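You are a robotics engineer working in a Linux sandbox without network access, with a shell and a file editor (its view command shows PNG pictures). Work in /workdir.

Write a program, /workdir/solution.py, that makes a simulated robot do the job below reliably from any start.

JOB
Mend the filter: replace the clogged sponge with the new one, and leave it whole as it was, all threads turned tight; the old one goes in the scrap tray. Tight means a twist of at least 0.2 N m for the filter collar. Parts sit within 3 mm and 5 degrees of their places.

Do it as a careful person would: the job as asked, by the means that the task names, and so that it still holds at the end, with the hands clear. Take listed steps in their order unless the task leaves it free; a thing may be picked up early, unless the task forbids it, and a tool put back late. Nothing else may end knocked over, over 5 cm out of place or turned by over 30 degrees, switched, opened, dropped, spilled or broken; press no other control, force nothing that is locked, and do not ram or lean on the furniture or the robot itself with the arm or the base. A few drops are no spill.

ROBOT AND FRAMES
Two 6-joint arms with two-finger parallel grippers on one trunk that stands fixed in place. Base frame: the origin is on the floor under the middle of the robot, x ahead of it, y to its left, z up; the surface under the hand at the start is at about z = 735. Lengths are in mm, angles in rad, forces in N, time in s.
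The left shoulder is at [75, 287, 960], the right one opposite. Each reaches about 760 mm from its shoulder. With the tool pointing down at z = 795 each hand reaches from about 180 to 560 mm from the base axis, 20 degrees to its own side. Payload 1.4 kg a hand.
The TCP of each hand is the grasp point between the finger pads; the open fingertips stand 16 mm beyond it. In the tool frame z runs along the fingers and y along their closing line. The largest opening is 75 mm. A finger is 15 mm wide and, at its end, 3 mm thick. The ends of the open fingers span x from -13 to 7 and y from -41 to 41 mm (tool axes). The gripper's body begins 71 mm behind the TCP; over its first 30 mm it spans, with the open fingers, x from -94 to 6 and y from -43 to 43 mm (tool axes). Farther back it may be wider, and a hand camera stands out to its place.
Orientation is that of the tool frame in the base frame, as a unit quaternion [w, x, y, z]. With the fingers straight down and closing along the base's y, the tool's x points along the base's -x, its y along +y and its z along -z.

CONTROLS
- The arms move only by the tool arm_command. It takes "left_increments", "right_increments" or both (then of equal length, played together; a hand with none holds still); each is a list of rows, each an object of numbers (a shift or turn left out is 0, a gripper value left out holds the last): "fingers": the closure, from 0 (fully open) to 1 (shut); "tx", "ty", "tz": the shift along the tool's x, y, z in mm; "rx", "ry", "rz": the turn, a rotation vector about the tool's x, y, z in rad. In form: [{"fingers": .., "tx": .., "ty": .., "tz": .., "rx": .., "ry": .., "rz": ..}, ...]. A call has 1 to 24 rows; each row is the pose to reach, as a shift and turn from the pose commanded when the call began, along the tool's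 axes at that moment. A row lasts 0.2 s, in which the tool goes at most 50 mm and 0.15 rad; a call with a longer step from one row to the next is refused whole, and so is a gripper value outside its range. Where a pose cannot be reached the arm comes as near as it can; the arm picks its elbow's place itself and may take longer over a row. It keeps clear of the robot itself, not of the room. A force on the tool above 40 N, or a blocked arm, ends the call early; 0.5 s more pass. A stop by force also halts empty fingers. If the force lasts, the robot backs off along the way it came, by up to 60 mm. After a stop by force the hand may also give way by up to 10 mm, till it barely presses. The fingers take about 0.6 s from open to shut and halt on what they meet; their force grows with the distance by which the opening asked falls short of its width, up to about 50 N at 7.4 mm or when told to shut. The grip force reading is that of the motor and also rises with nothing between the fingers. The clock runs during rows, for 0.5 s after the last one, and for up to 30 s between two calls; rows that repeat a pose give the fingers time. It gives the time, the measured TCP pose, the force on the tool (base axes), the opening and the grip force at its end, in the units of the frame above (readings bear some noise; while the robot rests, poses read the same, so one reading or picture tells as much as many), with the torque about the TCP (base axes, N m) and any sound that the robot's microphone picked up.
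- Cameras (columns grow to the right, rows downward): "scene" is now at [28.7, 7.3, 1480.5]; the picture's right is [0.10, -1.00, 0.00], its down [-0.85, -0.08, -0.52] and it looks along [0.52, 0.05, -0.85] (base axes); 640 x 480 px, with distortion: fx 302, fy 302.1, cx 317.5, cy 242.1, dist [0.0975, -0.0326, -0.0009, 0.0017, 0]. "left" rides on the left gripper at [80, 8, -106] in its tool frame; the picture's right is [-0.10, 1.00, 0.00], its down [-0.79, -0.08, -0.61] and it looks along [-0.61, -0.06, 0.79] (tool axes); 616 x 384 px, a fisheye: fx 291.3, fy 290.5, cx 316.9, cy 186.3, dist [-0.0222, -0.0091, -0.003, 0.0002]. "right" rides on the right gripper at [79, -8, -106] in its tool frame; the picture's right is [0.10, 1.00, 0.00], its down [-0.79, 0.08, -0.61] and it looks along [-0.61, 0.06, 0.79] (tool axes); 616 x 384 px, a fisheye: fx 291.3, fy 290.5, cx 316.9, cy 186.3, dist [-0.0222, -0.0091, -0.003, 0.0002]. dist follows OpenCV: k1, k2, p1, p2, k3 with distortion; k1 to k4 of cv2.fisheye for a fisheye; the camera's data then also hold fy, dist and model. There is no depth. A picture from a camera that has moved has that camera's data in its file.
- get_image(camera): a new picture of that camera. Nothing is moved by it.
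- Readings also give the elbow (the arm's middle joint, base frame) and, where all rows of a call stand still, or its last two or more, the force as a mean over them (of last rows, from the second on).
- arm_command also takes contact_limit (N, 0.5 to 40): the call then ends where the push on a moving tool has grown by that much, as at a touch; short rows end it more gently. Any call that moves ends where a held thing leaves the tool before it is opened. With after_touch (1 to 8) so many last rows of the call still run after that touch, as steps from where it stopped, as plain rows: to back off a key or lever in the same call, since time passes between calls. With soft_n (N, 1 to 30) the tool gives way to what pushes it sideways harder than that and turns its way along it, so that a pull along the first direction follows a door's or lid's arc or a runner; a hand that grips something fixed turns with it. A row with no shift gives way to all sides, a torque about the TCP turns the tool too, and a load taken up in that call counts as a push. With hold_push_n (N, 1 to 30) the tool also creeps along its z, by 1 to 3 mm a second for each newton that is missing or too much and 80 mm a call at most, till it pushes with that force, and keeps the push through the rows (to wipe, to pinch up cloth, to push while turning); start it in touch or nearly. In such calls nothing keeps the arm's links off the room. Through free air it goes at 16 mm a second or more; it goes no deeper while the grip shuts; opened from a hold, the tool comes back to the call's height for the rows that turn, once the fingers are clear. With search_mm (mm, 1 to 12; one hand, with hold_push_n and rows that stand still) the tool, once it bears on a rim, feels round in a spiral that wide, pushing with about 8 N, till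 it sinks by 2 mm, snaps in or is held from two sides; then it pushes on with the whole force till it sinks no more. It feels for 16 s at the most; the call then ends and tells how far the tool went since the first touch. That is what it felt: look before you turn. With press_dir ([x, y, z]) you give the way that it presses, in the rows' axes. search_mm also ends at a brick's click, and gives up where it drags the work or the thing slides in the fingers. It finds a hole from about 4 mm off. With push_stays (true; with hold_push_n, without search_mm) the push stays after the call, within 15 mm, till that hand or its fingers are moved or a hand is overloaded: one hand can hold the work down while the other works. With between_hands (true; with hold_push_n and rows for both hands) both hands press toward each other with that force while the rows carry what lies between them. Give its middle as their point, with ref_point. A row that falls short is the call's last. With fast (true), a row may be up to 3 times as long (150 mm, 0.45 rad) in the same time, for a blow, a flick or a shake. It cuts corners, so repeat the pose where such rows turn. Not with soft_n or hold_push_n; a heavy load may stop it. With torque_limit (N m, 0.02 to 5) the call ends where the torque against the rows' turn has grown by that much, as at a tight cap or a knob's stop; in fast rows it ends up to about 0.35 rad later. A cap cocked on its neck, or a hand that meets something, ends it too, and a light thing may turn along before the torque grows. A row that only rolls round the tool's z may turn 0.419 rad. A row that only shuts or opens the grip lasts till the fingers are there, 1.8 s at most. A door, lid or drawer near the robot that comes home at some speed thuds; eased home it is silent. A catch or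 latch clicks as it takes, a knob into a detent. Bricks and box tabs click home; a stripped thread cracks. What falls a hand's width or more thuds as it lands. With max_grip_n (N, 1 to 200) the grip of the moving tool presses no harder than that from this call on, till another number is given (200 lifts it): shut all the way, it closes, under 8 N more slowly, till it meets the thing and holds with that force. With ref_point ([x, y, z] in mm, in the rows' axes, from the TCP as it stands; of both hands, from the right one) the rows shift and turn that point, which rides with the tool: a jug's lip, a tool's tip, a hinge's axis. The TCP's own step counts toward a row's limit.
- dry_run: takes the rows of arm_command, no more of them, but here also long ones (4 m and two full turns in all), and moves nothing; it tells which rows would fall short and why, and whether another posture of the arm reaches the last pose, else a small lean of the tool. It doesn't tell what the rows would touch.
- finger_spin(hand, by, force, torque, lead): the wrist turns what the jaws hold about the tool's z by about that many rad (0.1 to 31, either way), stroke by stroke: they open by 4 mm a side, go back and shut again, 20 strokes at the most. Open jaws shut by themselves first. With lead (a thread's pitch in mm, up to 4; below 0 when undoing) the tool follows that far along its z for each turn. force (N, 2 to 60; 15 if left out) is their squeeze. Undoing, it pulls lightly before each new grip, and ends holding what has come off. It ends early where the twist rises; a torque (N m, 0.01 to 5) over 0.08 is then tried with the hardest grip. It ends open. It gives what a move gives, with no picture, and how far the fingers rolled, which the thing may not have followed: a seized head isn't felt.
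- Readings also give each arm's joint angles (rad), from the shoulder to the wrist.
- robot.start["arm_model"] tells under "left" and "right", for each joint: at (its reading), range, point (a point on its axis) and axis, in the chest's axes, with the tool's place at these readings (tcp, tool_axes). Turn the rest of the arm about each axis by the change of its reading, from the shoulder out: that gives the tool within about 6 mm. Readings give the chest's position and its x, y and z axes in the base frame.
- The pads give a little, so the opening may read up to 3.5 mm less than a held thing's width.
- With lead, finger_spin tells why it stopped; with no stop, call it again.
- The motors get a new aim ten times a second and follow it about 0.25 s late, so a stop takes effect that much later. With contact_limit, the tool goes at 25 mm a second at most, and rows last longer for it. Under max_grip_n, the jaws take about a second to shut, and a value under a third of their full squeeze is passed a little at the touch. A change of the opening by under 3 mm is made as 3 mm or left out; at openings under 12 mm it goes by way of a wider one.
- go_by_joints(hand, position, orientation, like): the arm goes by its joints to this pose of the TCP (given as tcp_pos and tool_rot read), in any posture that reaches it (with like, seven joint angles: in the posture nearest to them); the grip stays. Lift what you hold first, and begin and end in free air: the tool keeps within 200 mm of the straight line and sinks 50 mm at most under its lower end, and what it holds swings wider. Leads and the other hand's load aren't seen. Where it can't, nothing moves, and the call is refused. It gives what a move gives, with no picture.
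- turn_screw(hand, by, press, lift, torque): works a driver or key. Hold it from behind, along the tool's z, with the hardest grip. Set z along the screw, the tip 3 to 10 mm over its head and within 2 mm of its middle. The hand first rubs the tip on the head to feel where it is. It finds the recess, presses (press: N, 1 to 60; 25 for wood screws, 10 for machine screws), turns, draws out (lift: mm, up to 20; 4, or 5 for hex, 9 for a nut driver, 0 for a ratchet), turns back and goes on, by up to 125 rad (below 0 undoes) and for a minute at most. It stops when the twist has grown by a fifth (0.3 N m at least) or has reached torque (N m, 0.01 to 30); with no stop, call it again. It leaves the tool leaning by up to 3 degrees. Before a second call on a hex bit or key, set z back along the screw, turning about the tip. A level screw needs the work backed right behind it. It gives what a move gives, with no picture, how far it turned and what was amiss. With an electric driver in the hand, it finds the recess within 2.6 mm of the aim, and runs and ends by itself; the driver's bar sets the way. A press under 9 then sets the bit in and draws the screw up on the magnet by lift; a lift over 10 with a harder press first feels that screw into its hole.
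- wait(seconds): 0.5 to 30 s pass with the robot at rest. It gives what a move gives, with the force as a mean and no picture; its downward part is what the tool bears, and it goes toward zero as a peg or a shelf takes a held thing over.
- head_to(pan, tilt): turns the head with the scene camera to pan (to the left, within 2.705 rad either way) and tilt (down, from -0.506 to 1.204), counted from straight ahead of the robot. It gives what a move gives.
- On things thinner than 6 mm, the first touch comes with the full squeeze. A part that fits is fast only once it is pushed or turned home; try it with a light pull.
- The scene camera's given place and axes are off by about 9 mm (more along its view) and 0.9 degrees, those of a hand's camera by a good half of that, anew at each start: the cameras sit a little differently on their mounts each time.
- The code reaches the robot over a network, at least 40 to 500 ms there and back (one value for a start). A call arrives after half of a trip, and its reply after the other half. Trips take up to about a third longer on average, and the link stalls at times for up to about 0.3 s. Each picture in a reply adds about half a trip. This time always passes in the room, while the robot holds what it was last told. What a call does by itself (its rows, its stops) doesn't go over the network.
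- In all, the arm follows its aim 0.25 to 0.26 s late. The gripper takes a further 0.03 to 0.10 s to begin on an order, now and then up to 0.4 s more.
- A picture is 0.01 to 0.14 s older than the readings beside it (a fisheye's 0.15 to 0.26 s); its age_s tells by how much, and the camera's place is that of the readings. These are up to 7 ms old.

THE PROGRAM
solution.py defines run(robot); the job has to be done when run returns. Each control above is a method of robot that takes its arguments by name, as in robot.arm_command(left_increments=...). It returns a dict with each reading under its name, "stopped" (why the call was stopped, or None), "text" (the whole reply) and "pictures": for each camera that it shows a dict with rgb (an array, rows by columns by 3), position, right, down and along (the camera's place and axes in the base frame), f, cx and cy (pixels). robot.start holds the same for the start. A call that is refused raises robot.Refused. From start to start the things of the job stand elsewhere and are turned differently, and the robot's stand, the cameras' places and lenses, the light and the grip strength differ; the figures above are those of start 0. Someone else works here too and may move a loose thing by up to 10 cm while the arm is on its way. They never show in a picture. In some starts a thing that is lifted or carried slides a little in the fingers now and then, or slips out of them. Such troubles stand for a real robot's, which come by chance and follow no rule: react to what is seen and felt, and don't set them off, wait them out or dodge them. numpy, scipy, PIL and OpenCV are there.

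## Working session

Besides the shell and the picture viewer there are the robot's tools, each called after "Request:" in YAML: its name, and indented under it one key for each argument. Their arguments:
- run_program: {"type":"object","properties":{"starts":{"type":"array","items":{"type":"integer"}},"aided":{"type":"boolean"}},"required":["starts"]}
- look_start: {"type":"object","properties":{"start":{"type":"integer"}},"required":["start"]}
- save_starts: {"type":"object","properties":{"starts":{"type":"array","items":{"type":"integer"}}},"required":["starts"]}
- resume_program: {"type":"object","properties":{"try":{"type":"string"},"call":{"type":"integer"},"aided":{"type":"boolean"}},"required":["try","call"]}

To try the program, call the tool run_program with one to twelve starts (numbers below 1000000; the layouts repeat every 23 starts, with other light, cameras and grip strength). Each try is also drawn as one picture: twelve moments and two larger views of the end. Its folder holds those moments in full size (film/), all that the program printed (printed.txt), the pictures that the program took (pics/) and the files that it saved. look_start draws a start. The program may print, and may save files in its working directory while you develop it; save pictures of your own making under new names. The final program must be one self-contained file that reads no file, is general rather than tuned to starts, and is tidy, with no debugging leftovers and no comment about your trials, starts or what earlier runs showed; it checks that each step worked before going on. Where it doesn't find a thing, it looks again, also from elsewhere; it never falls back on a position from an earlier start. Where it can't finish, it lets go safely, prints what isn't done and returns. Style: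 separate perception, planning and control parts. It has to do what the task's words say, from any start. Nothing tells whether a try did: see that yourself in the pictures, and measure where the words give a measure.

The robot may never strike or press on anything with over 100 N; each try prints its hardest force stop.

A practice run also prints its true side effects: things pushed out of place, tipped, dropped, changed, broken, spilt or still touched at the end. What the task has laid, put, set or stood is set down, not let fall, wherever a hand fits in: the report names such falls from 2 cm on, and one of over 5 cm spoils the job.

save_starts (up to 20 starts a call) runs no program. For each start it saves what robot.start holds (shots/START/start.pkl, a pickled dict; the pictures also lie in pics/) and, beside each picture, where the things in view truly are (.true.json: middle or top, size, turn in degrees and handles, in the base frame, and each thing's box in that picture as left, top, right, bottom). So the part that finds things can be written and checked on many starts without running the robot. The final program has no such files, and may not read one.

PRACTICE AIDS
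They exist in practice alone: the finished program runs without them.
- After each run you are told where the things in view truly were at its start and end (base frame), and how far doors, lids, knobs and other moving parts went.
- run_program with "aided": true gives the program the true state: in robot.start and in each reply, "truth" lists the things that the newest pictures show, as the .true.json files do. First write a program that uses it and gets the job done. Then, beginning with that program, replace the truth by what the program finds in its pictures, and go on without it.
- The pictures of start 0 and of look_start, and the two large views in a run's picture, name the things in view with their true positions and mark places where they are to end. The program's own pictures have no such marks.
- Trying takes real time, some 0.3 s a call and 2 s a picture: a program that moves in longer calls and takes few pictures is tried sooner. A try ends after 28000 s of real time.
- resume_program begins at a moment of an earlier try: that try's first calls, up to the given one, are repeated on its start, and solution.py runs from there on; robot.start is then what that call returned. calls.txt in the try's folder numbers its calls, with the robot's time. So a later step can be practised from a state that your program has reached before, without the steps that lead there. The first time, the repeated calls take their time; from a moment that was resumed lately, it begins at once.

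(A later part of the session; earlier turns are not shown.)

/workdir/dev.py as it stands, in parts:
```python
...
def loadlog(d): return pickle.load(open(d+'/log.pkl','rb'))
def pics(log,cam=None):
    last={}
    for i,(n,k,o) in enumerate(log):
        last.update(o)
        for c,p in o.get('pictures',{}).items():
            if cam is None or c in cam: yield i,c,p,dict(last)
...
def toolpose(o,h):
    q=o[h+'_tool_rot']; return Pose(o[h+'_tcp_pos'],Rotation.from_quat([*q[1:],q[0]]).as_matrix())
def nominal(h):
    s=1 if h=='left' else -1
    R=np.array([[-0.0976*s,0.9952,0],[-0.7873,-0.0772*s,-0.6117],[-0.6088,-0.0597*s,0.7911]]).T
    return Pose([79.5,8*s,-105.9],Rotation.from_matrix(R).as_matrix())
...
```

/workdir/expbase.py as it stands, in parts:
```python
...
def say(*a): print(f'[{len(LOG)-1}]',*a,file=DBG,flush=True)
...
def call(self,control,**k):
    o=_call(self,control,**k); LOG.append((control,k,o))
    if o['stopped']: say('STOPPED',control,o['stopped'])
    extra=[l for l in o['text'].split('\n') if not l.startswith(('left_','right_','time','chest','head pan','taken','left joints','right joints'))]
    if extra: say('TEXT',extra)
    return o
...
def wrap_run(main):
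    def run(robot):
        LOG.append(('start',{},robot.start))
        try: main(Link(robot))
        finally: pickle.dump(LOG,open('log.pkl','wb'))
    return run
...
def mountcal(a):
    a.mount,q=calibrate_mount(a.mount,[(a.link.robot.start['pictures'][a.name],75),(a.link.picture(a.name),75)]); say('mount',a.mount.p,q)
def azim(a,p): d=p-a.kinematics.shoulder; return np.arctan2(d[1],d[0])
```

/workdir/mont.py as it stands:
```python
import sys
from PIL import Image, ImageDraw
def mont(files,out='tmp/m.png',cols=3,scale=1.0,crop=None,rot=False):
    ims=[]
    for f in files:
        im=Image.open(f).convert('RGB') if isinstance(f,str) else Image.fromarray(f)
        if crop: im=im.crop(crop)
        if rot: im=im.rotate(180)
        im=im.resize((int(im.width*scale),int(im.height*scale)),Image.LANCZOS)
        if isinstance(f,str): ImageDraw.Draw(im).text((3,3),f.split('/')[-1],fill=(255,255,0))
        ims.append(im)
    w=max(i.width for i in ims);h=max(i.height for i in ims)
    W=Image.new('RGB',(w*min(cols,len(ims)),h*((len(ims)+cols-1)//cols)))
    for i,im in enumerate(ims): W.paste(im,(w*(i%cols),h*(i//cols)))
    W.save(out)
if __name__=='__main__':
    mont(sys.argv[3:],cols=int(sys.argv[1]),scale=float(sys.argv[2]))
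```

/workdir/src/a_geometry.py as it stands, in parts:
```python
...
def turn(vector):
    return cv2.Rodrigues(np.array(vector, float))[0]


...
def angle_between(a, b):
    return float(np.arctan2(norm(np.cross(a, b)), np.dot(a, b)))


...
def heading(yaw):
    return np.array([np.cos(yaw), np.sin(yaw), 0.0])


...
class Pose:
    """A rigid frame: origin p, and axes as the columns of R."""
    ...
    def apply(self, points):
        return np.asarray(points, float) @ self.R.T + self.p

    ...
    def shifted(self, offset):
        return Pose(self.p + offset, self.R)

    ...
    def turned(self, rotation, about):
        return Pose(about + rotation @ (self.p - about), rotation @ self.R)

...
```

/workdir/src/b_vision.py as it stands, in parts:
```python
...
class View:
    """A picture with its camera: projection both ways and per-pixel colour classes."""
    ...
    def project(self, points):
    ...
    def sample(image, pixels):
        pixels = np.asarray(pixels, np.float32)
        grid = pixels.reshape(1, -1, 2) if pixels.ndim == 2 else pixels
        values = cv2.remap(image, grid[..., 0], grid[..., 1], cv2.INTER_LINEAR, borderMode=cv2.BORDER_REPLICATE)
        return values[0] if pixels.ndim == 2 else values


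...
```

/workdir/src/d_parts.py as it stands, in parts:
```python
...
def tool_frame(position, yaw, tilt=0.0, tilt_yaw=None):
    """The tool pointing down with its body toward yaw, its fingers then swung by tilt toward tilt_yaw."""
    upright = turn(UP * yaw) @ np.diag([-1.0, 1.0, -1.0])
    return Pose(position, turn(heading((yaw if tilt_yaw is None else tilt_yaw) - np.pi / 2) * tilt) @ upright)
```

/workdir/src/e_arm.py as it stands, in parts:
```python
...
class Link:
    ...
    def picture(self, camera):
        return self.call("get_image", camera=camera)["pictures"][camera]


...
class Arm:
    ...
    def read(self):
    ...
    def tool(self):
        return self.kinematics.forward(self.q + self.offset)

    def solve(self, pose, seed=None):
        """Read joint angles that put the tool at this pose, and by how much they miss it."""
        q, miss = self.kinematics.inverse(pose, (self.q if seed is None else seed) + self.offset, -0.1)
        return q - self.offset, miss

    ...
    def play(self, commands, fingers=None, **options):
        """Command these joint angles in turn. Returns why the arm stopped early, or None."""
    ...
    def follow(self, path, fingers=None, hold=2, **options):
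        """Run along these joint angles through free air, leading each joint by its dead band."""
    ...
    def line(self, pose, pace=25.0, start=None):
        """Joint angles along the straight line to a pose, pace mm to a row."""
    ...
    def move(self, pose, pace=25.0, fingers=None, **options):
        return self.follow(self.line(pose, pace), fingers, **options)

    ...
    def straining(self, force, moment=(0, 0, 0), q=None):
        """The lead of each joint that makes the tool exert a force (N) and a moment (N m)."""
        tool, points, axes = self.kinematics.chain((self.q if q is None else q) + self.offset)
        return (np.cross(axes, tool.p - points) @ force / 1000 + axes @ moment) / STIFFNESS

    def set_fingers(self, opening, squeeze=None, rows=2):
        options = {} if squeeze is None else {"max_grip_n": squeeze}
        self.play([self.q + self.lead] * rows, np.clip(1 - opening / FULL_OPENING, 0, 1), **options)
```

```bash
cd /workdir && cut -c1-200 runs/010_start0/dbg.txt
```

```text
[2] mount [  83.7    5.8 -108.3] 0.8431314619293011
[4] mount [ 76.7  -6.9 -97.9] 0.8237419055294964
[5] look right [430.5  69.7 747.3] [-0.3 -1.3] -> [427.   59.8 743.9] [-0.1 -0.1] q0.79 218 off [ 0.  -2.2  0.1 20.  11.8 -1.7] foot[433, 51, 805]y-52t0
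[7] look right [435.2  54.7 747.9] [-1.4  0.6] -> [429.3  52.1 745.2] [-0.2 -0.1] q0.77 277 off [ -0.1 -14.   11.8  28.1  12.7  28.6] foot[433, 51, 805]y-52t0
[9] look right [429.9  51.  749.1] [-0.2 -0.2] -> [434.4  55.6 745.2] [-0.1 -0. ] q0.70 379 off [ -0.   14.2 -18.2  33.9  12.1  28.7] foot[433, 51, 805]y-52t0
[12] [398.   21.3 849.2] right [398.6  21.7 849.4] lead [ 2.4  6.3  6.6 -6.6  4.8  4.2] F [ 0.4 -1.1  0.9] T [-9.  2.  8.] w 75.0 0.0
[13] look right [433.   57.4 745. ] [-0.2 -0.2] -> [433.2  57.7 744.4] [-0.1 -0.1] q0.67 439 off [ -0.   16.2 -21.2  36.1  11.6  28.1] foot[433, 51, 805]y-52t0
[17] [430.3  55.  847.4] right [430.2  54.8 846.7] lead [ 2.4  6.3  6.6 -6.6  4.8  4.2] F [ 0.5 -0.5  1.4] T [4. 1. 6.] w 75.0 0.1
[18] look right [432.3  57.6 744.6] [-0.  -0.2] -> [432.4  57.7 744.4] [-0.  -0.1] q0.66 361 off [ -0.   17.3 -21.9  36.   10.9  26.9] foot[433, 51, 805]y-52t0
[20] [429.5  54.9 846.4] right [430.2  55.1 846.8] lead [ 2.4  6.3  6.6 -6.6  4.8  4.2] F [-0.3 -1.8  0.3] T [-3.  0.  7.] w 75.0 0.1
[21] grip right [430.   55.3 847.4] lead [ 2.3  6.5  5.1 -2.2  6.   4.1] F [-0.3  0.6  1.2] T [ -5. -13.   1.] w 38.6 37.4
[21] foot[433, 51, 805]y-52t0 new[517, -157, 769]y90t0 collar[433, 51, 842]y-52t0 tube[433, 51, 895]y-52t0 clogged[433, 51, 809]y-52t0
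[22] look right [432.5  57.8 744.5] [-0.2 -0.3] -> [432.5  57.8 744.5] [-0.2 -0.3] q0.68 332 off [ -0.   17.3 -21.9  36.   10.9  26.9] foot[433, 51, 805]y-52t0
[23] look left [455.   29.8 756.6] [-4.4  2.2] -> [423.8  48.3 743.6] [-0.7  0.2] q0.62 216 off [-1.  -1.5  2.4 72.7 -5.8  1.3] foot[433, 51, 805]y-52t0
[25] look left [419.   42.3 745.2] [-0.6  0.6] -> [416.6  43.6 744.4] [-0.1  0.2] q0.51 240 off [  0.    8.6 -11.4  86.3  -7.8  -8.6] foot[433, 51, 805]y-52t0
[29] [416.6  43.6 919.4] left [418.3  45.8 937.8] lead [ 2.4  6.3  6.6 -6.6  4.8  4.2] F [ 0.7 10.4 29. ] T [-83. 112. -55.] w 74.3 0.1
[30] look left [410.9  40.8 732.1] [ 0.9 -0.2] -> [410.8  42.1 734. ] [ 0.6 -0.1] q0.49 262 off [ -0.1  -6.2   4.9  79.2  -5.9 -10.9] foot[433, 50, 805]y-52t0
[31] STOPPED arm_command stopped in row 5 (left hand): the arm was blocked (hand on the other arm); the commanded pose is now the measured one
[31] TEXT ['left hand out of reach, approached as far as the arm can: row 4 (row 4: the arm would meet the other arm; short by 6.0 mm and 0.017 rad)', 'stops so far: 1', 'stopped in row 5 (left hand):
[31] [410.8  42.1 909. ] left [418.7  48.6 950.8] lead [0. 0. 0. 0. 0. 0.] F [-0.4  1.4  3.5] T [-10.  12.  -4.] w 75.0 0.0
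[32] TEXT ['stops so far: 1']
[32] grip left [415.8  44.9 950.5] lead [-6.1  0.6 -2.2  1.4 10.9 -4.3] F [ 0.4 -0.8  3.3] T [ 8. -6. -4.] w 20.0 50.4
[34] TEXT ['stops so far: 1']
[34] f4.0 right [431.6  51.2 845.6] lead [ 3.4 22.2 16.  87.7  0.2 -1.3] F [2.6 2.7 0.4] T [ 13. -19.   2.] w 38.6 37.8
[35] TEXT ['stops so far: 1']
[35] f4.0 left [415.4  43.8 951. ] lead [ -2.3 -19.  -15.6 -10.2  -0.2   0.4] F [-3.7  2.9 -1.4] T [ 2. -9.  0.] w 20.0 50.2
[35] foot[433, 49, 805]y-52t0 tube[433, 49, 895]y-53t0
[36] TEXT ['stops so far: 1']
[36] f7.0 right [430.4  51.4 844.6] lead [  2.5  40.2  26.7 153.6   2.9  -2.3] F [0.3 0.  5.7] T [ 10. -12.   2.] w 38.6 37.4
[37] TEXT ['stops so far: 1']
[37] f7.0 left [415.5  43.7 952.1] lead [ -3.3 -34.  -22.8 -22.4  -4.1  -1.7] F [-3.1  1.8 -3.4] T [ 1. -7. -3.] w 20.0 50.3
[37] foot[433, 49, 805]y-52t0 tube[434, 49, 895]y-53t0
[38] STOPPED arm_command stopped in row 2 (right hand): the arm was blocked; the commanded pose is now the measured one
[38] TEXT ['stops so far: 2', 'stopped in row 2 (right hand): the arm was blocked; the commanded pose is now the measured one']
[38] f10.0 right [431.1  51.9 846.6] lead [0. 0. 0. 0. 0. 0.] F [-0.3 -0.4  1. ] T [  0. -23.   0.] w 38.6 37.6
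[39] TEXT ['stops so far: 2']
[39] f10.0 left [416.3  44.3 952.2] lead [ -1.8 -52.  -29.3 -34.6  -6.7  -2.2] F [ 0.3  1.2 -3.6] T [-3. -9.  3.] w 19.8 50.3
[39] foot[434, 49, 805]y-52t0 tube[434, 49, 895]y-53t0
[40] STOPPED arm_command stopped in row 5 (right hand): the arm was blocked; the commanded pose is now the measured one
[40] TEXT ['stops so far: 3', 'stopped in row 5 (right hand): the arm was blocked; the commanded pose is now the measured one']
[40] f13.0 right [430.6  52.4 846.4] lead [0. 0. 0. 0. 0. 0.] F [1.4 0.6 0. ] T [  9. -33.  -2.] w 38.6 37.3
[41] TEXT ['stops so far: 3']
[41] f13.0 left [416.2  44.7 952.2] lead [ -1.2 -66.2 -42.1 -43.3  -7.2  -1.4] F [ 0.4 -0.2 -3.5] T [  2. -10.   3.] w 19.8 50.0
[41] foot[434, 49, 805]y-53t0 tube[434, 49, 895]y-53t0
[42] STOPPED arm_command stopped in row 6 (right hand): the arm was blocked; the commanded pose is now the measured one
[42] TEXT ['stops so far: 4', 'stopped in row 6 (right hand): the arm was blocked; the commanded pose is now the measured one']
[42] f16.0 right [430.3  52.5 846.1] lead [0. 0. 0. 0. 0. 0.] F [0.  1.1 0.6] T [-10. -12.  -4.] w 38.6 37.7
[43] TEXT ['stops so far: 4']
[43] f16.0 left [416.5  44.9 952.3] lead [ -0.4 -82.5 -51.5 -53.4  -7.6  -0.5] F [-0.9  0.2 -4. ] T [  2. -10.   0.] w 19.8 49.6
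[43] foot[433, 49, 805]y-53t0 tube[433, 49, 895]y-54t0
[44] STOPPED arm_command stopped in row 6 (right hand): the arm was blocked; the commanded pose is now the measured one
[44] TEXT ['stops so far: 5', 'stopped in row 6 (right hand): the arm was blocked; the commanded pose is now the measured one']
[44] f19.0 right [429.4  51.8 845.6] lead [0. 0. 0. 0. 0. 0.] F [0.6 1.3 1.3] T [  4. -14.  -3.] w 38.6 37.8
[45] TEXT ['stops so far: 5']
[45] f19.0 left [416.3  45.  952. ] lead [  0.3 -96.5 -66.  -60.   -6.2  -0. ] F [-2.7  1.6 -4.6] T [ 3. -9.  4.] w 19.8 49.6
[45] foot[433, 48, 805]y-53t0 tube[433, 48, 895]y-54t0
[46] STOPPED arm_command stopped in row 7 (right hand): the arm was blocked; the commanded pose is now the measured one
[46] TEXT ['stops so far: 6', 'stopped in row 7 (right hand): the arm was blocked; the commanded pose is now the measured one']
[46] f22.0 right [427.9  51.3 845.9] lead [0. 0. 0. 0. 0. 0.] F [ 0.3 -2.1  1.9] T [ -4. -12.  -2.] w 38.6 37.7
[47] TEXT ['stops so far: 6']
[47] f22.0 left [415.4  43.9 952.3] lead [  -2.8 -113.9  -72.9  -73.4   -7.1   -0.9] F [-2.7  0.3 -2.4] T [-1. -9.  2.] w 19.8 49.7
[47] foot[432, 47, 805]y-53t0 tube[432, 47, 895]y-54t0
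[48] STOPPED arm_command stopped in row 8 (right hand): the arm was blocked; the commanded pose is now the measured one
[48] TEXT ['stops so far: 7', 'stopped in row 8 (right hand): the arm was blocked; the commanded pose is now the measured one']
[48] f25.0 right [425.1  49.2 844.8] lead [0. 0. 0. 0. 0. 0.] F [0.9 0.1 2.3] T [ 3. -6.  3.] w 38.6 37.3
[49] TEXT ['stops so far: 7']
[49] f25.0 left [413.7  42.4 952.2] lead [  -7.2 -128.7  -85.   -83.3   -6.2   -0.9] F [-2.3 -0.5 -3.3] T [ 0. -9.  3.] w 19.8 50.2
[49] foot[430, 45, 805]y-54t0 tube[430, 45, 895]y-55t0
[50] STOPPED arm_command stopped in row 9 (right hand): the arm was blocked; the commanded pose is now the measured one
[50] TEXT ['stops so far: 8', 'stopped in row 9 (right hand): the arm was blocked; the commanded pose is now the measured one']
[50] f28.0 right [420.1  44.7 842.3] lead [0. 0. 0. 0. 0. 0.] F [1.8 0.  1.9] T [ -2. -25.   4.] w 38.6 37.2
[51] TEXT ['stops so far: 8']
[51] f28.0 left [410.4  39.9 952.2] lead [ -14.4 -143.7  -96.1  -97.3   -3.3   -4.7] F [-3.1  2.7 -5.6] T [-13. -10.  -1.] w 19.8 50.3
[51] foot[426, 42, 805]y-54t0 tube[426, 42, 895]y-55t0
[52] STOPPED arm_command stopped in row 9 (right hand): the arm was blocked; the commanded pose is now the measured one
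[52] TEXT ['stops so far: 9', 'stopped in row 9 (right hand): the arm was blocked; the commanded pose is now the measured one']
[52] f31.0 right [418.1  43.1 842.4] lead [0. 0. 0. 0. 0. 0.] F [-1.4 -1.4  5.3] T [-20.  -1.  -5.] w 38.6 37.5
[53] TEXT ['stops so far: 9']
[53] f31.0 left [410.4  40.7 952.4] lead [ -15.3 -159.5 -105.4 -109.8  -10.3   -6.1] F [ 0.   0.1 -3.2] T [-13.  -9.  -1.] w 19.8 49.4
[53] foot[426, 44, 805]y-55t0 tube[427, 44, 895]y-56t0
[54] STOPPED arm_command stopped in row 9 (right hand): the arm was blocked; the commanded pose is now the measured one
[54] TEXT ['stops so far: 10', 'stopped in row 9 (right hand): the arm was blocked; the commanded pose is now the measured one']
[54] f34.0 right [419.4  45.4 843.4] lead [0. 0. 0. 0. 0. 0.] F [-3.  -1.7  6. ] T [-17.  13.   3.] w 38.6 37.9
[55] TEXT ['stops so far: 10']
[55] f34.0 left [411.   42.6 952.1] lead [ -10.7 -177.6 -113.  -124.7  -10.8   -6.5] F [-2.1  2.4 -5. ] T [-11.   3.   0.] w 19.8 50.1
[55] foot[427, 45, 805]y-55t0 tube[427, 45, 895]y-56t0
[56] STOPPED arm_command stopped in row 10 (right hand): the arm was blocked; the commanded pose is now the measured one
[56] TEXT ['stops so far: 11', 'stopped in row 10 (right hand): the arm was blocked; the commanded pose is now the measured one']
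[56] f37.0 right [417.5  44.5 843.6] lead [0. 0. 0. 0. 0. 0.] F [-3.1 -3.   6.7] T [-6.  4. -1.] w 38.6 37.3
[57] TEXT ['stops so far: 11']
[57] f37.0 left [410.1  42.6 952.1] lead [ -11.4 -194.  -122.2 -138.5  -10.5   -7.1] F [-2.   1.  -3.8] T [-14.   1.   0.] w 19.8 50.1
[57] foot[426, 46, 805]y-56t0 tube[426, 45, 895]y-56t0
[58] STOPPED arm_command stopped in row 9 (right hand): the arm was blocked; the commanded pose is now the measured one
[58] TEXT ['stops so far: 12', 'stopped in row 9 (right hand): the arm was blocked; the commanded pose is now the measured one']
[58] f40.0 right [415.1  42.9 841.6] lead [0. 0. 0. 0. 0. 0.] F [-2.4 -1.9  5.8] T [-13.   8.   3.] w 38.6 37.0
[59] TEXT ['stops so far: 12']
[59] f40.0 left [409.8  43.3 952. ] lead [ -11.2 -207.3 -136.7 -147.   -13.4   -8.3] F [-0.9  1.  -4.6] T [-10.  -4.  -3.] w 19.8 50.3
[59] foot[426, 46, 805]y-56t0 tube[426, 46, 895]y-56t0
[60] STOPPED arm_command stopped in row 9 (right hand): the arm was blocked; the commanded pose is now the measured one
[60] TEXT ['stops so far: 13', 'stopped in row 9 (right hand): the arm was blocked; the commanded pose is now the measured one']
[60] f43.0 right [415.1  45.2 840. ] lead [0. 0. 0. 0. 0. 0.] F [-1.9 -1.2  3.1] T [ 16. -15.   6.] w 38.4 36.4
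[61] TEXT ['stops so far: 13']
[61] f43.0 left [410.7  45.2 952. ] lead [  -7.5 -224.8 -144.  -161.3  -16.7   -8.4] F [-1.8  2.3 -4.2] T [-15.   3.   1.] w 19.6 49.5
[61] foot[427, 49, 805]y-57t0 tube[427, 48, 895]y-56t0
[64] foot[427, 49, 805]y-57t0 new[517, -157, 769]y90t0 collar[427, 49, 842]y-54t0 tube[427, 49, 895]y-56t0 clogged[428, 49, 809]y-56t0
```

View /workdir/runs/010_start0/film.png

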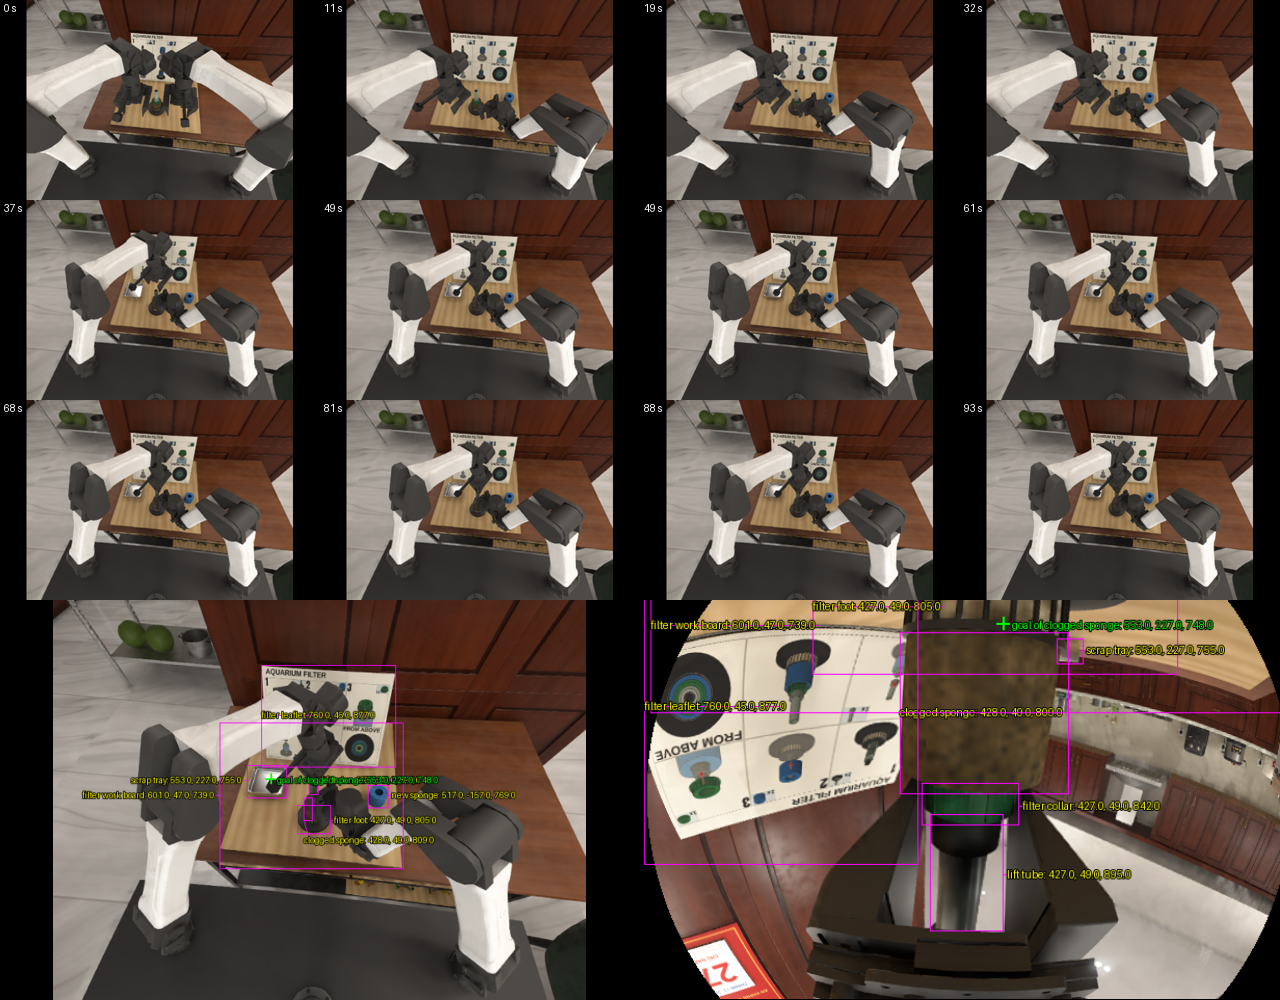

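```bash
cd /workdir && sed -i "s/'right joints'))/'right joints','stops so'))/" expbase.py && cat > solution.py <<'EOF'
exec(open('/workdir/expbase.py').read())
def main(L):
    l=Arm(L,'left'); r=Arm(L,'right')
    r.move(tool_frame((350,-330,1000),0,0.2),35)
    P=np.array([420,200,744.+16]); al=azim(l,P)
    def st(tag): say(tag,l.tool.p,'tilt %.2f'%angle_between(l.tool.axis,-UP),'q',1000*l.q,'lead',1000*l.lead,'F',l.force,'T',(100*l.torque).round(),L.readings['time'])
    def touch(T):
        l.move(T.shifted(UP*70),fingers=1); l.move(T.shifted(UP*25))
        l.follow(l.line(T.shifted(-UP*22),6)); st('touch')
    def lift():
        l.play([l.q]); l.move(l.tool.shifted(UP*70))
    T=tool_frame(P,al,0.18)
    touch(T); q=l.q.copy()
    for f in range(5,50,5):
        s=l.play([q+l.straining(-UP*f,q=q)]*2); st(f'joint f{f}')
        if s: break
    lift(); touch(T); q=l.q.copy(); T0=l.tool
    for d in range(15,200,15):
        s=l.play([l.solve(T0.shifted(-UP*d))[0]]*2); st(f'cart d{d}')
        if s: break
    for tilt,f in ((0.18,28),(0.7,20),(1.1,20)):
        lift(); touch(tool_frame(P+UP*(0 if tilt<1 else 0)+heading(al)*30,al,min(tilt,0.85)) if tilt<1 else tool_frame(P+heading(al)*30,al+np.pi/2,tilt,al))
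        for k in range(3):
            o=L.call('arm_command',left_increments=[{}]*12,hold_push_n=f,press_dir=list(map(float,l.tool.R.T@-UP)),push_stays=True); st(f'hold t{tilt} f{f}')
            L.call('wait',seconds=1); st('wait')
        r.move(r.tool.shifted(UP*10)); st('other moved')
        L.picture('scene')
        l.lead=np.zeros(6)
        L.call('arm_command',left_increments=[dict(zip(('tx','ty','tz'),map(float,l.tool.R.T@UP*d))) for d in range(30,200,30)]); st('up')
        try: L.call('go_by_joints',hand='left',position=[380,200,900],orientation=[0,0,1,0])
        except Exception as e: say(e)
        l.lead=np.zeros(6); st('reset')
run=wrap_run(main)
EOF
```

```text
(no output)
```

Request:
run_program:
  starts: [0]
  aided: true

```text
start 0: the program ran to its end; ended at 110 s after 67 calls; force stops 2, the hardest at 43 N; side effects: none; picture: runs/011_start0/film.png
truly, at the start (base frame, mm): filter foot middle [433.0, 51.0, 805.0], turned -52.0 degrees; new sponge middle [517.0, -157.0, 769.0], turned 90.0 degrees; filter collar middle [433.0, 51.0, 842.0], turned -52.0 degrees; lift tube middle [433.0, 51.0, 895.0], turned -52.0 degrees; clogged sponge middle [433.0, 51.0, 809.0], turned -52.0 degrees; airlift scrap top [553.0, 227.0, 748.0], turned -90.0 degrees; scrap tray middle [553.0, 227.0, 755.0], turned -90.0 degrees; filter work board middle [601.0, 47.0, 739.0], turned -90.0 degrees
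truly, at the end (base frame, mm): filter foot middle [433.0, 51.0, 805.0], turned -52.0 degrees; new sponge middle [517.0, -157.0, 769.0], turned 90.0 degrees; filter collar middle [433.0, 51.0, 842.0], turned -52.0 degrees; lift tube middle [433.0, 51.0, 895.0], turned -52.0 degrees; clogged sponge middle [433.0, 51.0, 809.0], turned -52.0 degrees; airlift scrap top [590.0, 231.0, 748.0], turned -75.0 degrees; scrap tray middle [590.0, 231.0, 755.0], turned -75.0 degrees; filter work board middle [602.0, 46.0, 739.0], turned -90.0 degrees; filter leaflet middle [760.0, 45.0, 877.0], turned -90.0 degrees
```

```bash
cd /workdir && cut -c1-260 runs/011_start0/dbg.txt
```

```text
[4] touch [420.2 199.8 759.3] tilt 0.18 q [ 271.4  663.7 1856.2  442.  1570.8   -2.4] lead [ -0.8  21.   18.8 -22.   -0.5   2.1] F [-3.9  0.8 13.7] T [11. 14.  1.] 10.9
[5] joint f5 [420.  199.7 759.3] tilt 0.18 q [ 271.6  666.  1852.   447.9 1570.3   -2.2] lead [-0.2 19.8 16.2 -6.   0.4 -0.2] F [-6.2  2.1 11.7] T [4. 8. 2.] 11.9
[6] joint f10 [420.1 200.  758.4] tilt 0.17 q [ 270.4  671.  1847.4  451.4 1569.7   -1.4] lead [ 1.  36.9 32.8 -9.6  1.  -1. ] F [-5.2  0.9 16.7] T [ 4. 18.  2.] 12.9
[7] joint f15 [419.5 199.1 757.3] tilt 0.17 q [ 273.   674.2 1847.3  450.3 1569.8   -0.7] lead [-1.6 55.8 44.8 -8.7  0.9 -1.7] F [-4.7  2.1 21. ] T [ 4. 26.  0.] 13.8
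[8] joint f20 [419.3 199.9 756.1] tilt 0.17 q [ 270.8  678.8 1845.1  451.9 1569.    -0.9] lead [  0.6  73.4  59.  -10.4   1.6  -1.5] F [-3.3  1.  25.4] T [10. 24.  0.] 14.8
[9] joint f25 [419.  199.8 753.9] tilt 0.16 q [ 270.6  690.6 1834.6  460.5 1567.7   -0.7] lead [  0.7  83.6  81.4 -19.1   2.9  -1.7] F [-2.9  0.6 29.3] T [13. 29.  7.] 15.8
[10] joint f30 [415.1 200.6 749.6] tilt 0.14 q [ 271.4  700.1 1839.9  459.8 1567.9    0. ] lead [  0.   96.2  88.1 -18.6   2.6  -2.4] F [-1.2 -0.4 30.9] T [11. 30. -2.] 16.8
[11] joint f35 [414.5 200.7 748.5] tilt 0.14 q [ 271.4  702.6 1841.1  458.1 1567.6    0.1] lead [ -0.  115.9  98.9 -17.    2.8  -2.4] F [-0.1  0.9 35.7] T [ 8. 37.  2.] 17.8
[12] STOPPED arm_command stopped in row 2 (left hand): the arm was blocked (hand on something outside); the commanded pose is now the measured one
[12] TEXT ['stopped in row 2 (left hand): the arm was blocked (hand on something outside); the commanded pose is now the measured one']
[12] joint f40 [419.3 199.5 758.8] tilt 0.15 q [ 272.1  681.3 1826.7  480.1 1569.4   -1.4] lead [0. 0. 0. 0. 0. 0.] F [-0.1 -0.4  8.9] T [8. 6. 0.] 19.0
[17] touch [421.7 199.6 759.3] tilt 0.19 q [ 270.3  662.1 1859.2  432.3 1569.9   -1.7] lead [  0.1  21.   15.9 -22.    0.6   1.9] F [-7.2  1.8 14.3] T [7. 9. 2.] 27.5
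[18] cart d15 [421.9 199.7 758.8] tilt 0.18 q [ 270.6  666.9 1852.9  438.2 1571.4   -1.3] lead [ -0.2  33.3  14.5 -52.2  -1.5  -0.4] F [-8.1  2.4 15.3] T [ 6. 16. -2.] 28.5
[19] cart d30 [422.1 199.5 757. ] tilt 0.17 q [ 270.2  680.4 1837.2  452.1 1569.7   -1.5] lead [   0.1   59.8   34.9 -110.9    0.2   -0.2] F [-7.7  2.4 23.7] T [ 9. 31.  1.] 29.5
[20] cart d45 [422.6 199.7 754.7] tilt 0.16 q [ 269.6  694.6 1822.7  462.7 1570.3   -1.9] lead [   0.7   87.2   50.9 -164.7   -0.4    0.2] F [-7.5  1.9 32. ] T [ 9. 41.  2.] 30.5
[21] cart d60 [420.8 199.7 749.8] tilt 0.14 q [ 270.7  716.2 1808.3  475.7 1569.6   -2.7] lead [  -0.4  109.1   63.3 -218.9    0.3    1. ] F [-8.3  2.4 38.4] T [12. 46. -2.] 31.5
[22] STOPPED arm_command stopped in row 2 (left hand): the force on the tool passed its limit at 43 N (the readings are from after the stop); the commanded pose is now the measured one
[22] TEXT ['stopped in row 2 (left hand): the force on the tool passed its limit at 43 N (the readings are from after the stop); the commanded pose is now the measured one']
[22] cart d75 [422.6 198.3 759.2] tilt 0.14 q [ 272.6  700.9 1788.6  512.5 1569.7    1.1] lead [0. 0. 0. 0. 0. 0.] F [ 1.6 -1.1  3.5] T [ 9. 12. -2.] 32.4
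[27] touch [449.6 192.7 759.5] tilt 0.18 q [ 268.7  751.6 1691.   517.2 1571.    -1.1] lead [  2.7  21.   17.6 -22.    0.1   1.7] F [-6.5  1.  12.5] T [2. 9. 3.] 41.0
[28] hold t0.18 f28 [450.1 192.2 755.3] tilt 0.16 q [ 269.4  776.7 1664.1  537.2 1570.7   -0.2] lead [  2.1  -4.2  44.5 -42.    0.4   0.7] F [-7.9  1.1 29.2] T [11. 33.  2.] 44.0
[29] wait [450.1 192.2 755.3] tilt 0.16 q [ 269.3  778.3 1661.3  540.5 1570.4   -0.3] lead [  2.2  -5.7  47.4 -45.3   0.6   0.8] F [-7.1  1.  28.4] T [14. 36.  3.] 45.5
[30] hold t0.18 f28 [450.2 192.2 755.1] tilt 0.16 q [ 269.1  780.5 1658.   543.5 1570.1   -0.4] lead [  2.3  -8.   50.7 -48.3   0.9   1. ] F [-7.   1.8 29.1] T [14. 35.  3.] 48.5
[31] wait [450.3 192.2 755.1] tilt 0.16 q [ 269.   780.8 1657.4  543.8 1570.1   -0.5] lead [  2.4  -8.3  51.2 -48.6   0.9   1. ] F [-6.4  2.1 29. ] T [12. 35. -1.] 50.1
[32] hold t0.18 f28 [450.3 192.1 755. ] tilt 0.16 q [ 269.3  781.1 1657.3  543.6 1570.1   -0.3] lead [  2.2  -8.6  51.3 -48.4   0.9   0.8] F [-7.9  1.7 29.6] T [14. 39.  3.] 53.2
[33] wait [450.3 192.1 755. ] tilt 0.16 q [ 269.3  781.1 1657.3  543.6 1570.1   -0.3] lead [  2.2  -8.6  51.3 -48.4   0.9   0.8] F [-6.7  1.1 29.6] T [12. 37.  2.] 54.7
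[34] other moved [450.3 192.1 755. ] tilt 0.16 q [ 269.3  781.1 1657.3  543.6 1570.1   -0.3] lead [  2.2  -8.6  51.3 -48.4   0.9   0.8] F [-7.2  1.9 29.7] T [13. 41.  1.] 56.1
[36] up [449.5 191.9 862.3] tilt 0.18 q [ 270.4  576.7 1534.4  852.7 1570.7    0.6] lead [  -1.2  204.4  122.8 -309.1   -0.6   -0.8] F [ 0.4 -0.2 -2.8] T [-1. -6.  2.] 58.0
[37] reset [391.5 197.  895. ] tilt 0.03 q [ 270.7  459.4 1591.7 1058.6 1566.5  224.8] lead [0. 0. 0. 0. 0. 0.] F [ 5.8 -2.   0.3] T [ -1. -10.  -9.] 58.9
[42] STOPPED arm_command stopped in row 9 (left hand): the force on the tool passed its limit at 40 N (the readings are from after the stop); the commanded pose is now the measured one
[42] TEXT ['stopped in row 9 (left hand): the force on the tool passed its limit at 40 N (the readings are from after the stop); the commanded pose is now the measured one']
[42] touch [463.2 188.3 774. ] tilt 0.77 q [ 271.4  507.1 2310.  -442.5 1574.2   -0.3] lead [0. 0. 0. 0. 0. 0.] F [-0.8  0.   2.9] T [ 5. 14.  3.] 68.2
[43] hold t0.7 f20 [493.4 180.1 772.8] tilt 0.92 q [ 270.1  600.9 2302.4 -679.7 1571.6   -1.1] lead [  1.3 -93.8   7.6 237.2   2.5   0.8] F [-3.   0.5 10.3] T [0. 8. 4.] 71.2
[44] wait [506.  176.2 772.3] tilt 0.98 q [ 271.2  648.7 2292.  -782.  1572.5   -0.3] lead [   0.2 -141.6   18.1  339.6    1.7    0. ] F [-3.8  0.5 11.6] T [3. 7. 2.] 72.8
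[45] hold t0.7 f20 [516.6 173.2 770.4] tilt 1.05 q [ 272.1  702.5 2284.6 -893.3 1574.4   -1.1] lead [  -0.7 -195.4   25.4  450.8   -0.3    0.8] F [-5.5  1.1 23.8] T [ 49. 165.   8.] 75.8
[46] wait [516.6 173.2 770.4] tilt 1.05 q [ 272.1  702.5 2284.6 -893.3 1574.4   -1.1] lead [  -0.7 -195.4   25.4  450.8   -0.3    0.8] F [-7.4  1.1 22.8] T [ 42. 145.   4.] 77.3
[47] hold t0.7 f20 [517.1 173.9 770.6] tilt 1.05 q [ 269.8  702.2 2283.3 -891.8 1572.4   -2.2] lead [   1.6 -195.1   26.7  449.3    1.7    1.9] F [-6.7  2.2 24.1] T [ 49. 165.   7.] 80.3
[48] wait [517.1 173.9 770.6] tilt 1.05 q [ 269.8  702.2 2283.3 -891.8 1572.4   -2.2] lead [   1.6 -195.1   26.7  449.3    1.7    1.9] F [-6.4  1.3 24.5] T [ 45. 159.   8.] 81.9
[49] other moved [517.1 173.9 770.6] tilt 1.05 q [ 269.8  702.2 2283.3 -891.8 1572.4   -2.2] lead [   1.6 -195.1   26.7  449.3    1.7    1.9] F [-6.9  1.1 24.3] T [ 54. 166.   8.] 83.3
[51] up [506.9 176.6 855.2] tilt 0.77 q [ 269.3  395.9 2026.2  -47.6 1570.1   -3. ] lead [   0.5  306.3  257.1 -844.2    2.4    0.7] F [-0.4 -0.1 -3.5] T [ 1. -6. -1.] 85.2
[52] reset [391.9 195.6 900.6] tilt 0.08 q [ 268.9  415.9 1627.3 1023.1 1559.3  241.3] lead [0. 0. 0. 0. 0. 0.] F [-6.8  2.2 -1.7] T [-10. -10.  -8.] 86.3
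[57] TEXT ['left hand out of reach, approached as far as the arm can: row 9 (row 9: joint 4 at its end (1 is at the shoulder); short by 8.0 mm and 0.0 rad)']
[57] touch [463.8 187.4 772.3] tilt 1.21 q [   97.1   982.2  2559.9 -1607.1  1391.2  1492.9] lead [ 3.9  6.3 -6.6 -6.6 16.  -4.2] F [-2.9  1.2  9. ] T [-5. -4.  6.] 97.8
[58] TEXT ['left hand out of reach, approached as far as the arm can: row 2 (row 2: joint 4 at its end (1 is at the shoulder); short by 0.0 mm and 0.0 rad)']
[58] hold t1.1 f20 [465.9 186.8 771.7] tilt 1.22 q [   95.8   991.3  2548.3 -1611.3  1385.1  1490.8] lead [ 5.2 -2.8  5.  -2.4 22.1 -2.1] F [-4.4  2.4 13.3] T [21. 67. -2.] 98.7
[59] wait [466.  186.8 771.7] tilt 1.22 q [   95.7   991.2  2548.  -1610.8  1385.1  1490.8] lead [ 5.3 -2.7  5.3 -2.9 22.1 -2.1] F [-4.6  4.  14.5] T [29. 80. -2.] 100.3
[60] TEXT ['left hand out of reach, approached as far as the arm can: row 1 (row 1: joint 4 at its end (1 is at the shoulder); short by 0.0 mm and 0.0 rad)']
[60] hold t1.1 f20 [466.  186.8 771.6] tilt 1.22 q [   94.4   992.4  2547.  -1611.1  1381.5  1491.9] lead [ 6.6 -3.9  6.3 -2.6 25.7 -3.3] F [-7.3  4.7 17.8] T [ 48. 126. -13.] 101.1
[61] wait [466.  186.6 771.6] tilt 1.22 q [   94.6   992.9  2546.5 -1611.8  1380.7  1490.8] lead [ 6.4 -4.4  6.7 -1.9 26.5 -2.1] F [-7.3  3.4 17.4] T [ 49. 127. -18.] 102.7
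[62] TEXT ['left hand out of reach, approached as far as the arm can: row 1 (row 1: joint 4 at its end (1 is at the shoulder); short by 0.0 mm and 0.0 rad)']
[62] hold t1.1 f20 [466.1 186.3 771.6] tilt 1.22 q [   93.1   995.8  2544.3 -1614.4  1375.   1491.7] lead [ 7.9 -7.2  8.9  0.7 32.2 -3. ] F [-7.1  4.2 19.8] T [ 56. 139. -21.] 103.4
[63] wait [465.8 186.  771.6] tilt 1.22 q [   93.6   995.   2545.1 -1613.3  1374.2  1492.5] lead [ 7.4 -6.5  8.2 -0.3 33.  -3.9] F [-7.9  4.1 19.2] T [ 54. 142. -20.] 105.0
[64] other moved [465.9 185.8 771.7] tilt 1.22 q [   93.7   996.1  2544.3 -1615.   1373.3  1493.5] lead [ 7.3 -7.6  9.   1.3 34.  -4.8] F [-7.7  4.3 18.6] T [ 51. 139. -20.] 106.4
[66] up [472.8 181.6 911.4] tilt 1.14 q [ 111.3  194.9 2572.9 -756.9 1398.2 1491.8] lead [ -17.6  801.3  -28.6 -858.1  -25.     1.7] F [-1.3  0.7 -3.1] T [ 1. -6. -5.] 108.3
[67] reset [392.2 192.5 901.1] tilt 0.08 q [ 263.   414.2 1628.6 1021.6 1550.1  321.9] lead [0. 0. 0. 0. 0. 0.] F [-6.5  1.6 -0.9] T [-11.  -9.   4.] 109.7
```

```bash
cd /workdir && cat > solution.py <<'EOF'
exec(open('/workdir/expbase.py').read())
def main(L):
    l=Arm(L,'left'); r=Arm(L,'right')
    l.move(tool_frame((300,330,1000),0,0.3),35)
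    r.move(tool_frame((380,-220,900),0,0.0),35)
    mountcal(l)
    l.move(tool_frame((330,120,1020),-0.9,0.95),35)
    for yaw in (0,0.8,1.6,-0.8,-1.5):
        r.move(tool_frame((400,-130,900),yaw,0.0),35); L.picture('left'); L.picture('scene')
    r.set_fingers(0); L.picture('left'); L.picture('scene')
    r.move(tool_frame((400,-130,900),0,0.0),35); L.picture('left'); L.picture('scene')
run=wrap_run(main)
EOF
```

```text
(no output)
```

Request:
run_program:
  starts: [0]
  aided: true

```text
start 0: the program ran to its end; ended at 40 s after 27 calls; force stops 0; side effects: none; picture: runs/012_start0/film.png
truly, at the start (base frame, mm): filter foot middle [433.0, 51.0, 805.0], turned -52.0 degrees; new sponge middle [517.0, -157.0, 769.0], turned 90.0 degrees; filter collar middle [433.0, 51.0, 842.0], turned -52.0 degrees; lift tube middle [433.0, 51.0, 895.0], turned -52.0 degrees; clogged sponge middle [433.0, 51.0, 809.0], turned -52.0 degrees; airlift scrap top [553.0, 227.0, 748.0], turned -90.0 degrees; scrap tray middle [553.0, 227.0, 755.0], turned -90.0 degrees; filter work board middle [601.0, 47.0, 739.0], turned -90.0 degrees
truly, at the end (base frame, mm): filter foot middle [433.0, 51.0, 805.0], turned -52.0 degrees; new sponge middle [517.0, -157.0, 769.0], turned 90.0 degrees; filter collar middle [433.0, 51.0, 842.0], turned -52.0 degrees; lift tube middle [433.0, 51.0, 895.0], turned -52.0 degrees; clogged sponge middle [433.0, 51.0, 809.0], turned -52.0 degrees; airlift scrap top [553.0, 227.0, 748.0], turned -90.0 degrees; filter work board middle [601.0, 47.0, 739.0], turned -90.0 degrees; scrap tray middle [553.0, 227.0, 755.0], turned -90.0 degrees; filter leaflet middle [760.0, 45.0, 877.0], turned -90.0 degrees
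```

```bash
cd /workdir && cut -c1-260 runs/012_start0/dbg.txt; ./py mont.py 3 0.8 $(ls runs/012_start0/pics/*left.png | tail -7)
```

```text
[3] mount [  83.8    5.7 -108.3] 0.8403741045033196
```

View /workdir/tmp/m.png

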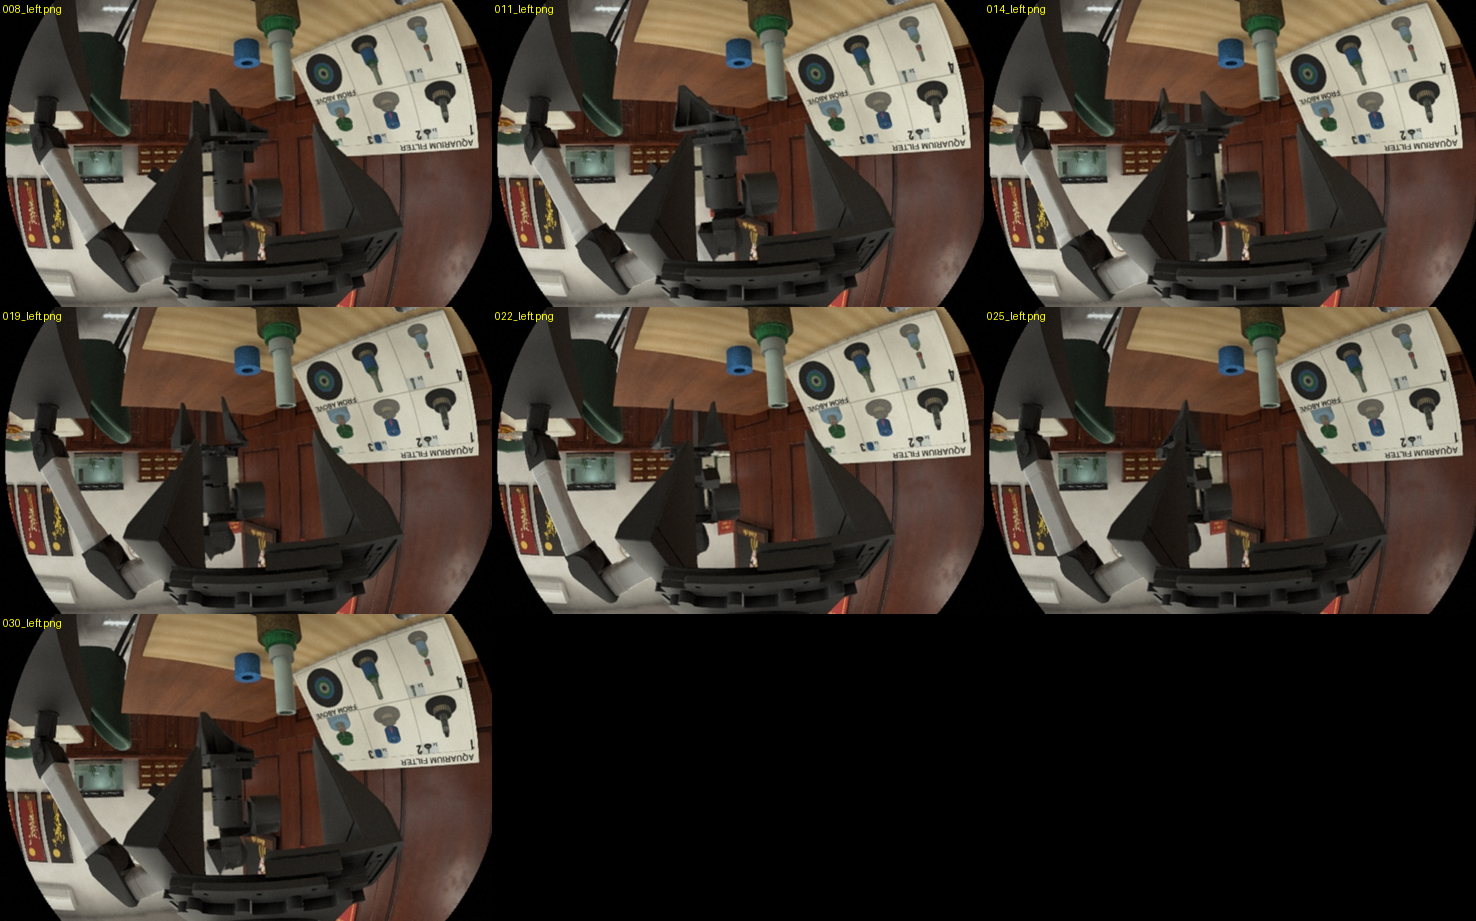

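```bash
cd /workdir && cat > an3.py <<'EOF'
from dev import *
log=loadlog('runs/012_start0')
out=[]
P=[(i,c,p,o) for i,c,p,o in pics(log) if i>3]
def rect(v,T,plane,s=2.0):
    a=np.arange(-170,170,1/s); z=np.arange(-300,40,1/s); A,Z=np.meshgrid(a,z)
    pts=np.stack([A,0*A,Z],-1) if plane=='xz' else np.stack([0*A+plane,A,Z],-1)
    im=View.sample(v.rgb,v.project(T.apply(pts)))
    im=Image.fromarray((255*np.clip(im/200,0,1)**0.55).astype('uint8')); d=ImageDraw.Draw(im)
    for t in range(-150,170,50): d.line([( (t+170)*s,0),((t+170)*s,340*s)],fill=(0,255,255)); d.text(((t+170)*s+2,2),str(t),fill='yellow')
    for t in range(-300,40,50): d.line([(0,(t+300)*s),(340*s,(t+300)*s)],fill=(0,255,255)); d.text((2,(t+300)*s+2),str(t),fill='yellow')
    return np.array(im)
L=[x for x in P if x[1]=='left']
for k,pl in ((0,'xz'),(6,'xz'),(2,-60),(3,-20)):
    i,c,p,o=L[k]; v=View(p,toolpose(o,'left')*Pose([83.8,5.7,-108.3],nominal('left').R))
    v.pose=v.pose.turned(turn(toolpose(o,'left').R[:,1]*0.0),v.pose.p)
    out.append(rect(v,toolpose(o,'right'),pl))
mont(out,cols=2)
EOF
./py an3.py; ./py mont.py 3 1.6 $(ls runs/012_start0/pics/*scene.png | tail -6) >/dev/null; ./py - <<'EOF'
from mont import mont
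import glob
mont(sorted(glob.glob('/workdir/runs/012_start0/pics/*scene.png'))[1:7],out='/workdir/tmp/m2.png',cols=3,scale=2,crop=(330,60,570,320))
EOF
./py an3.py
```

```text
(no output)
```

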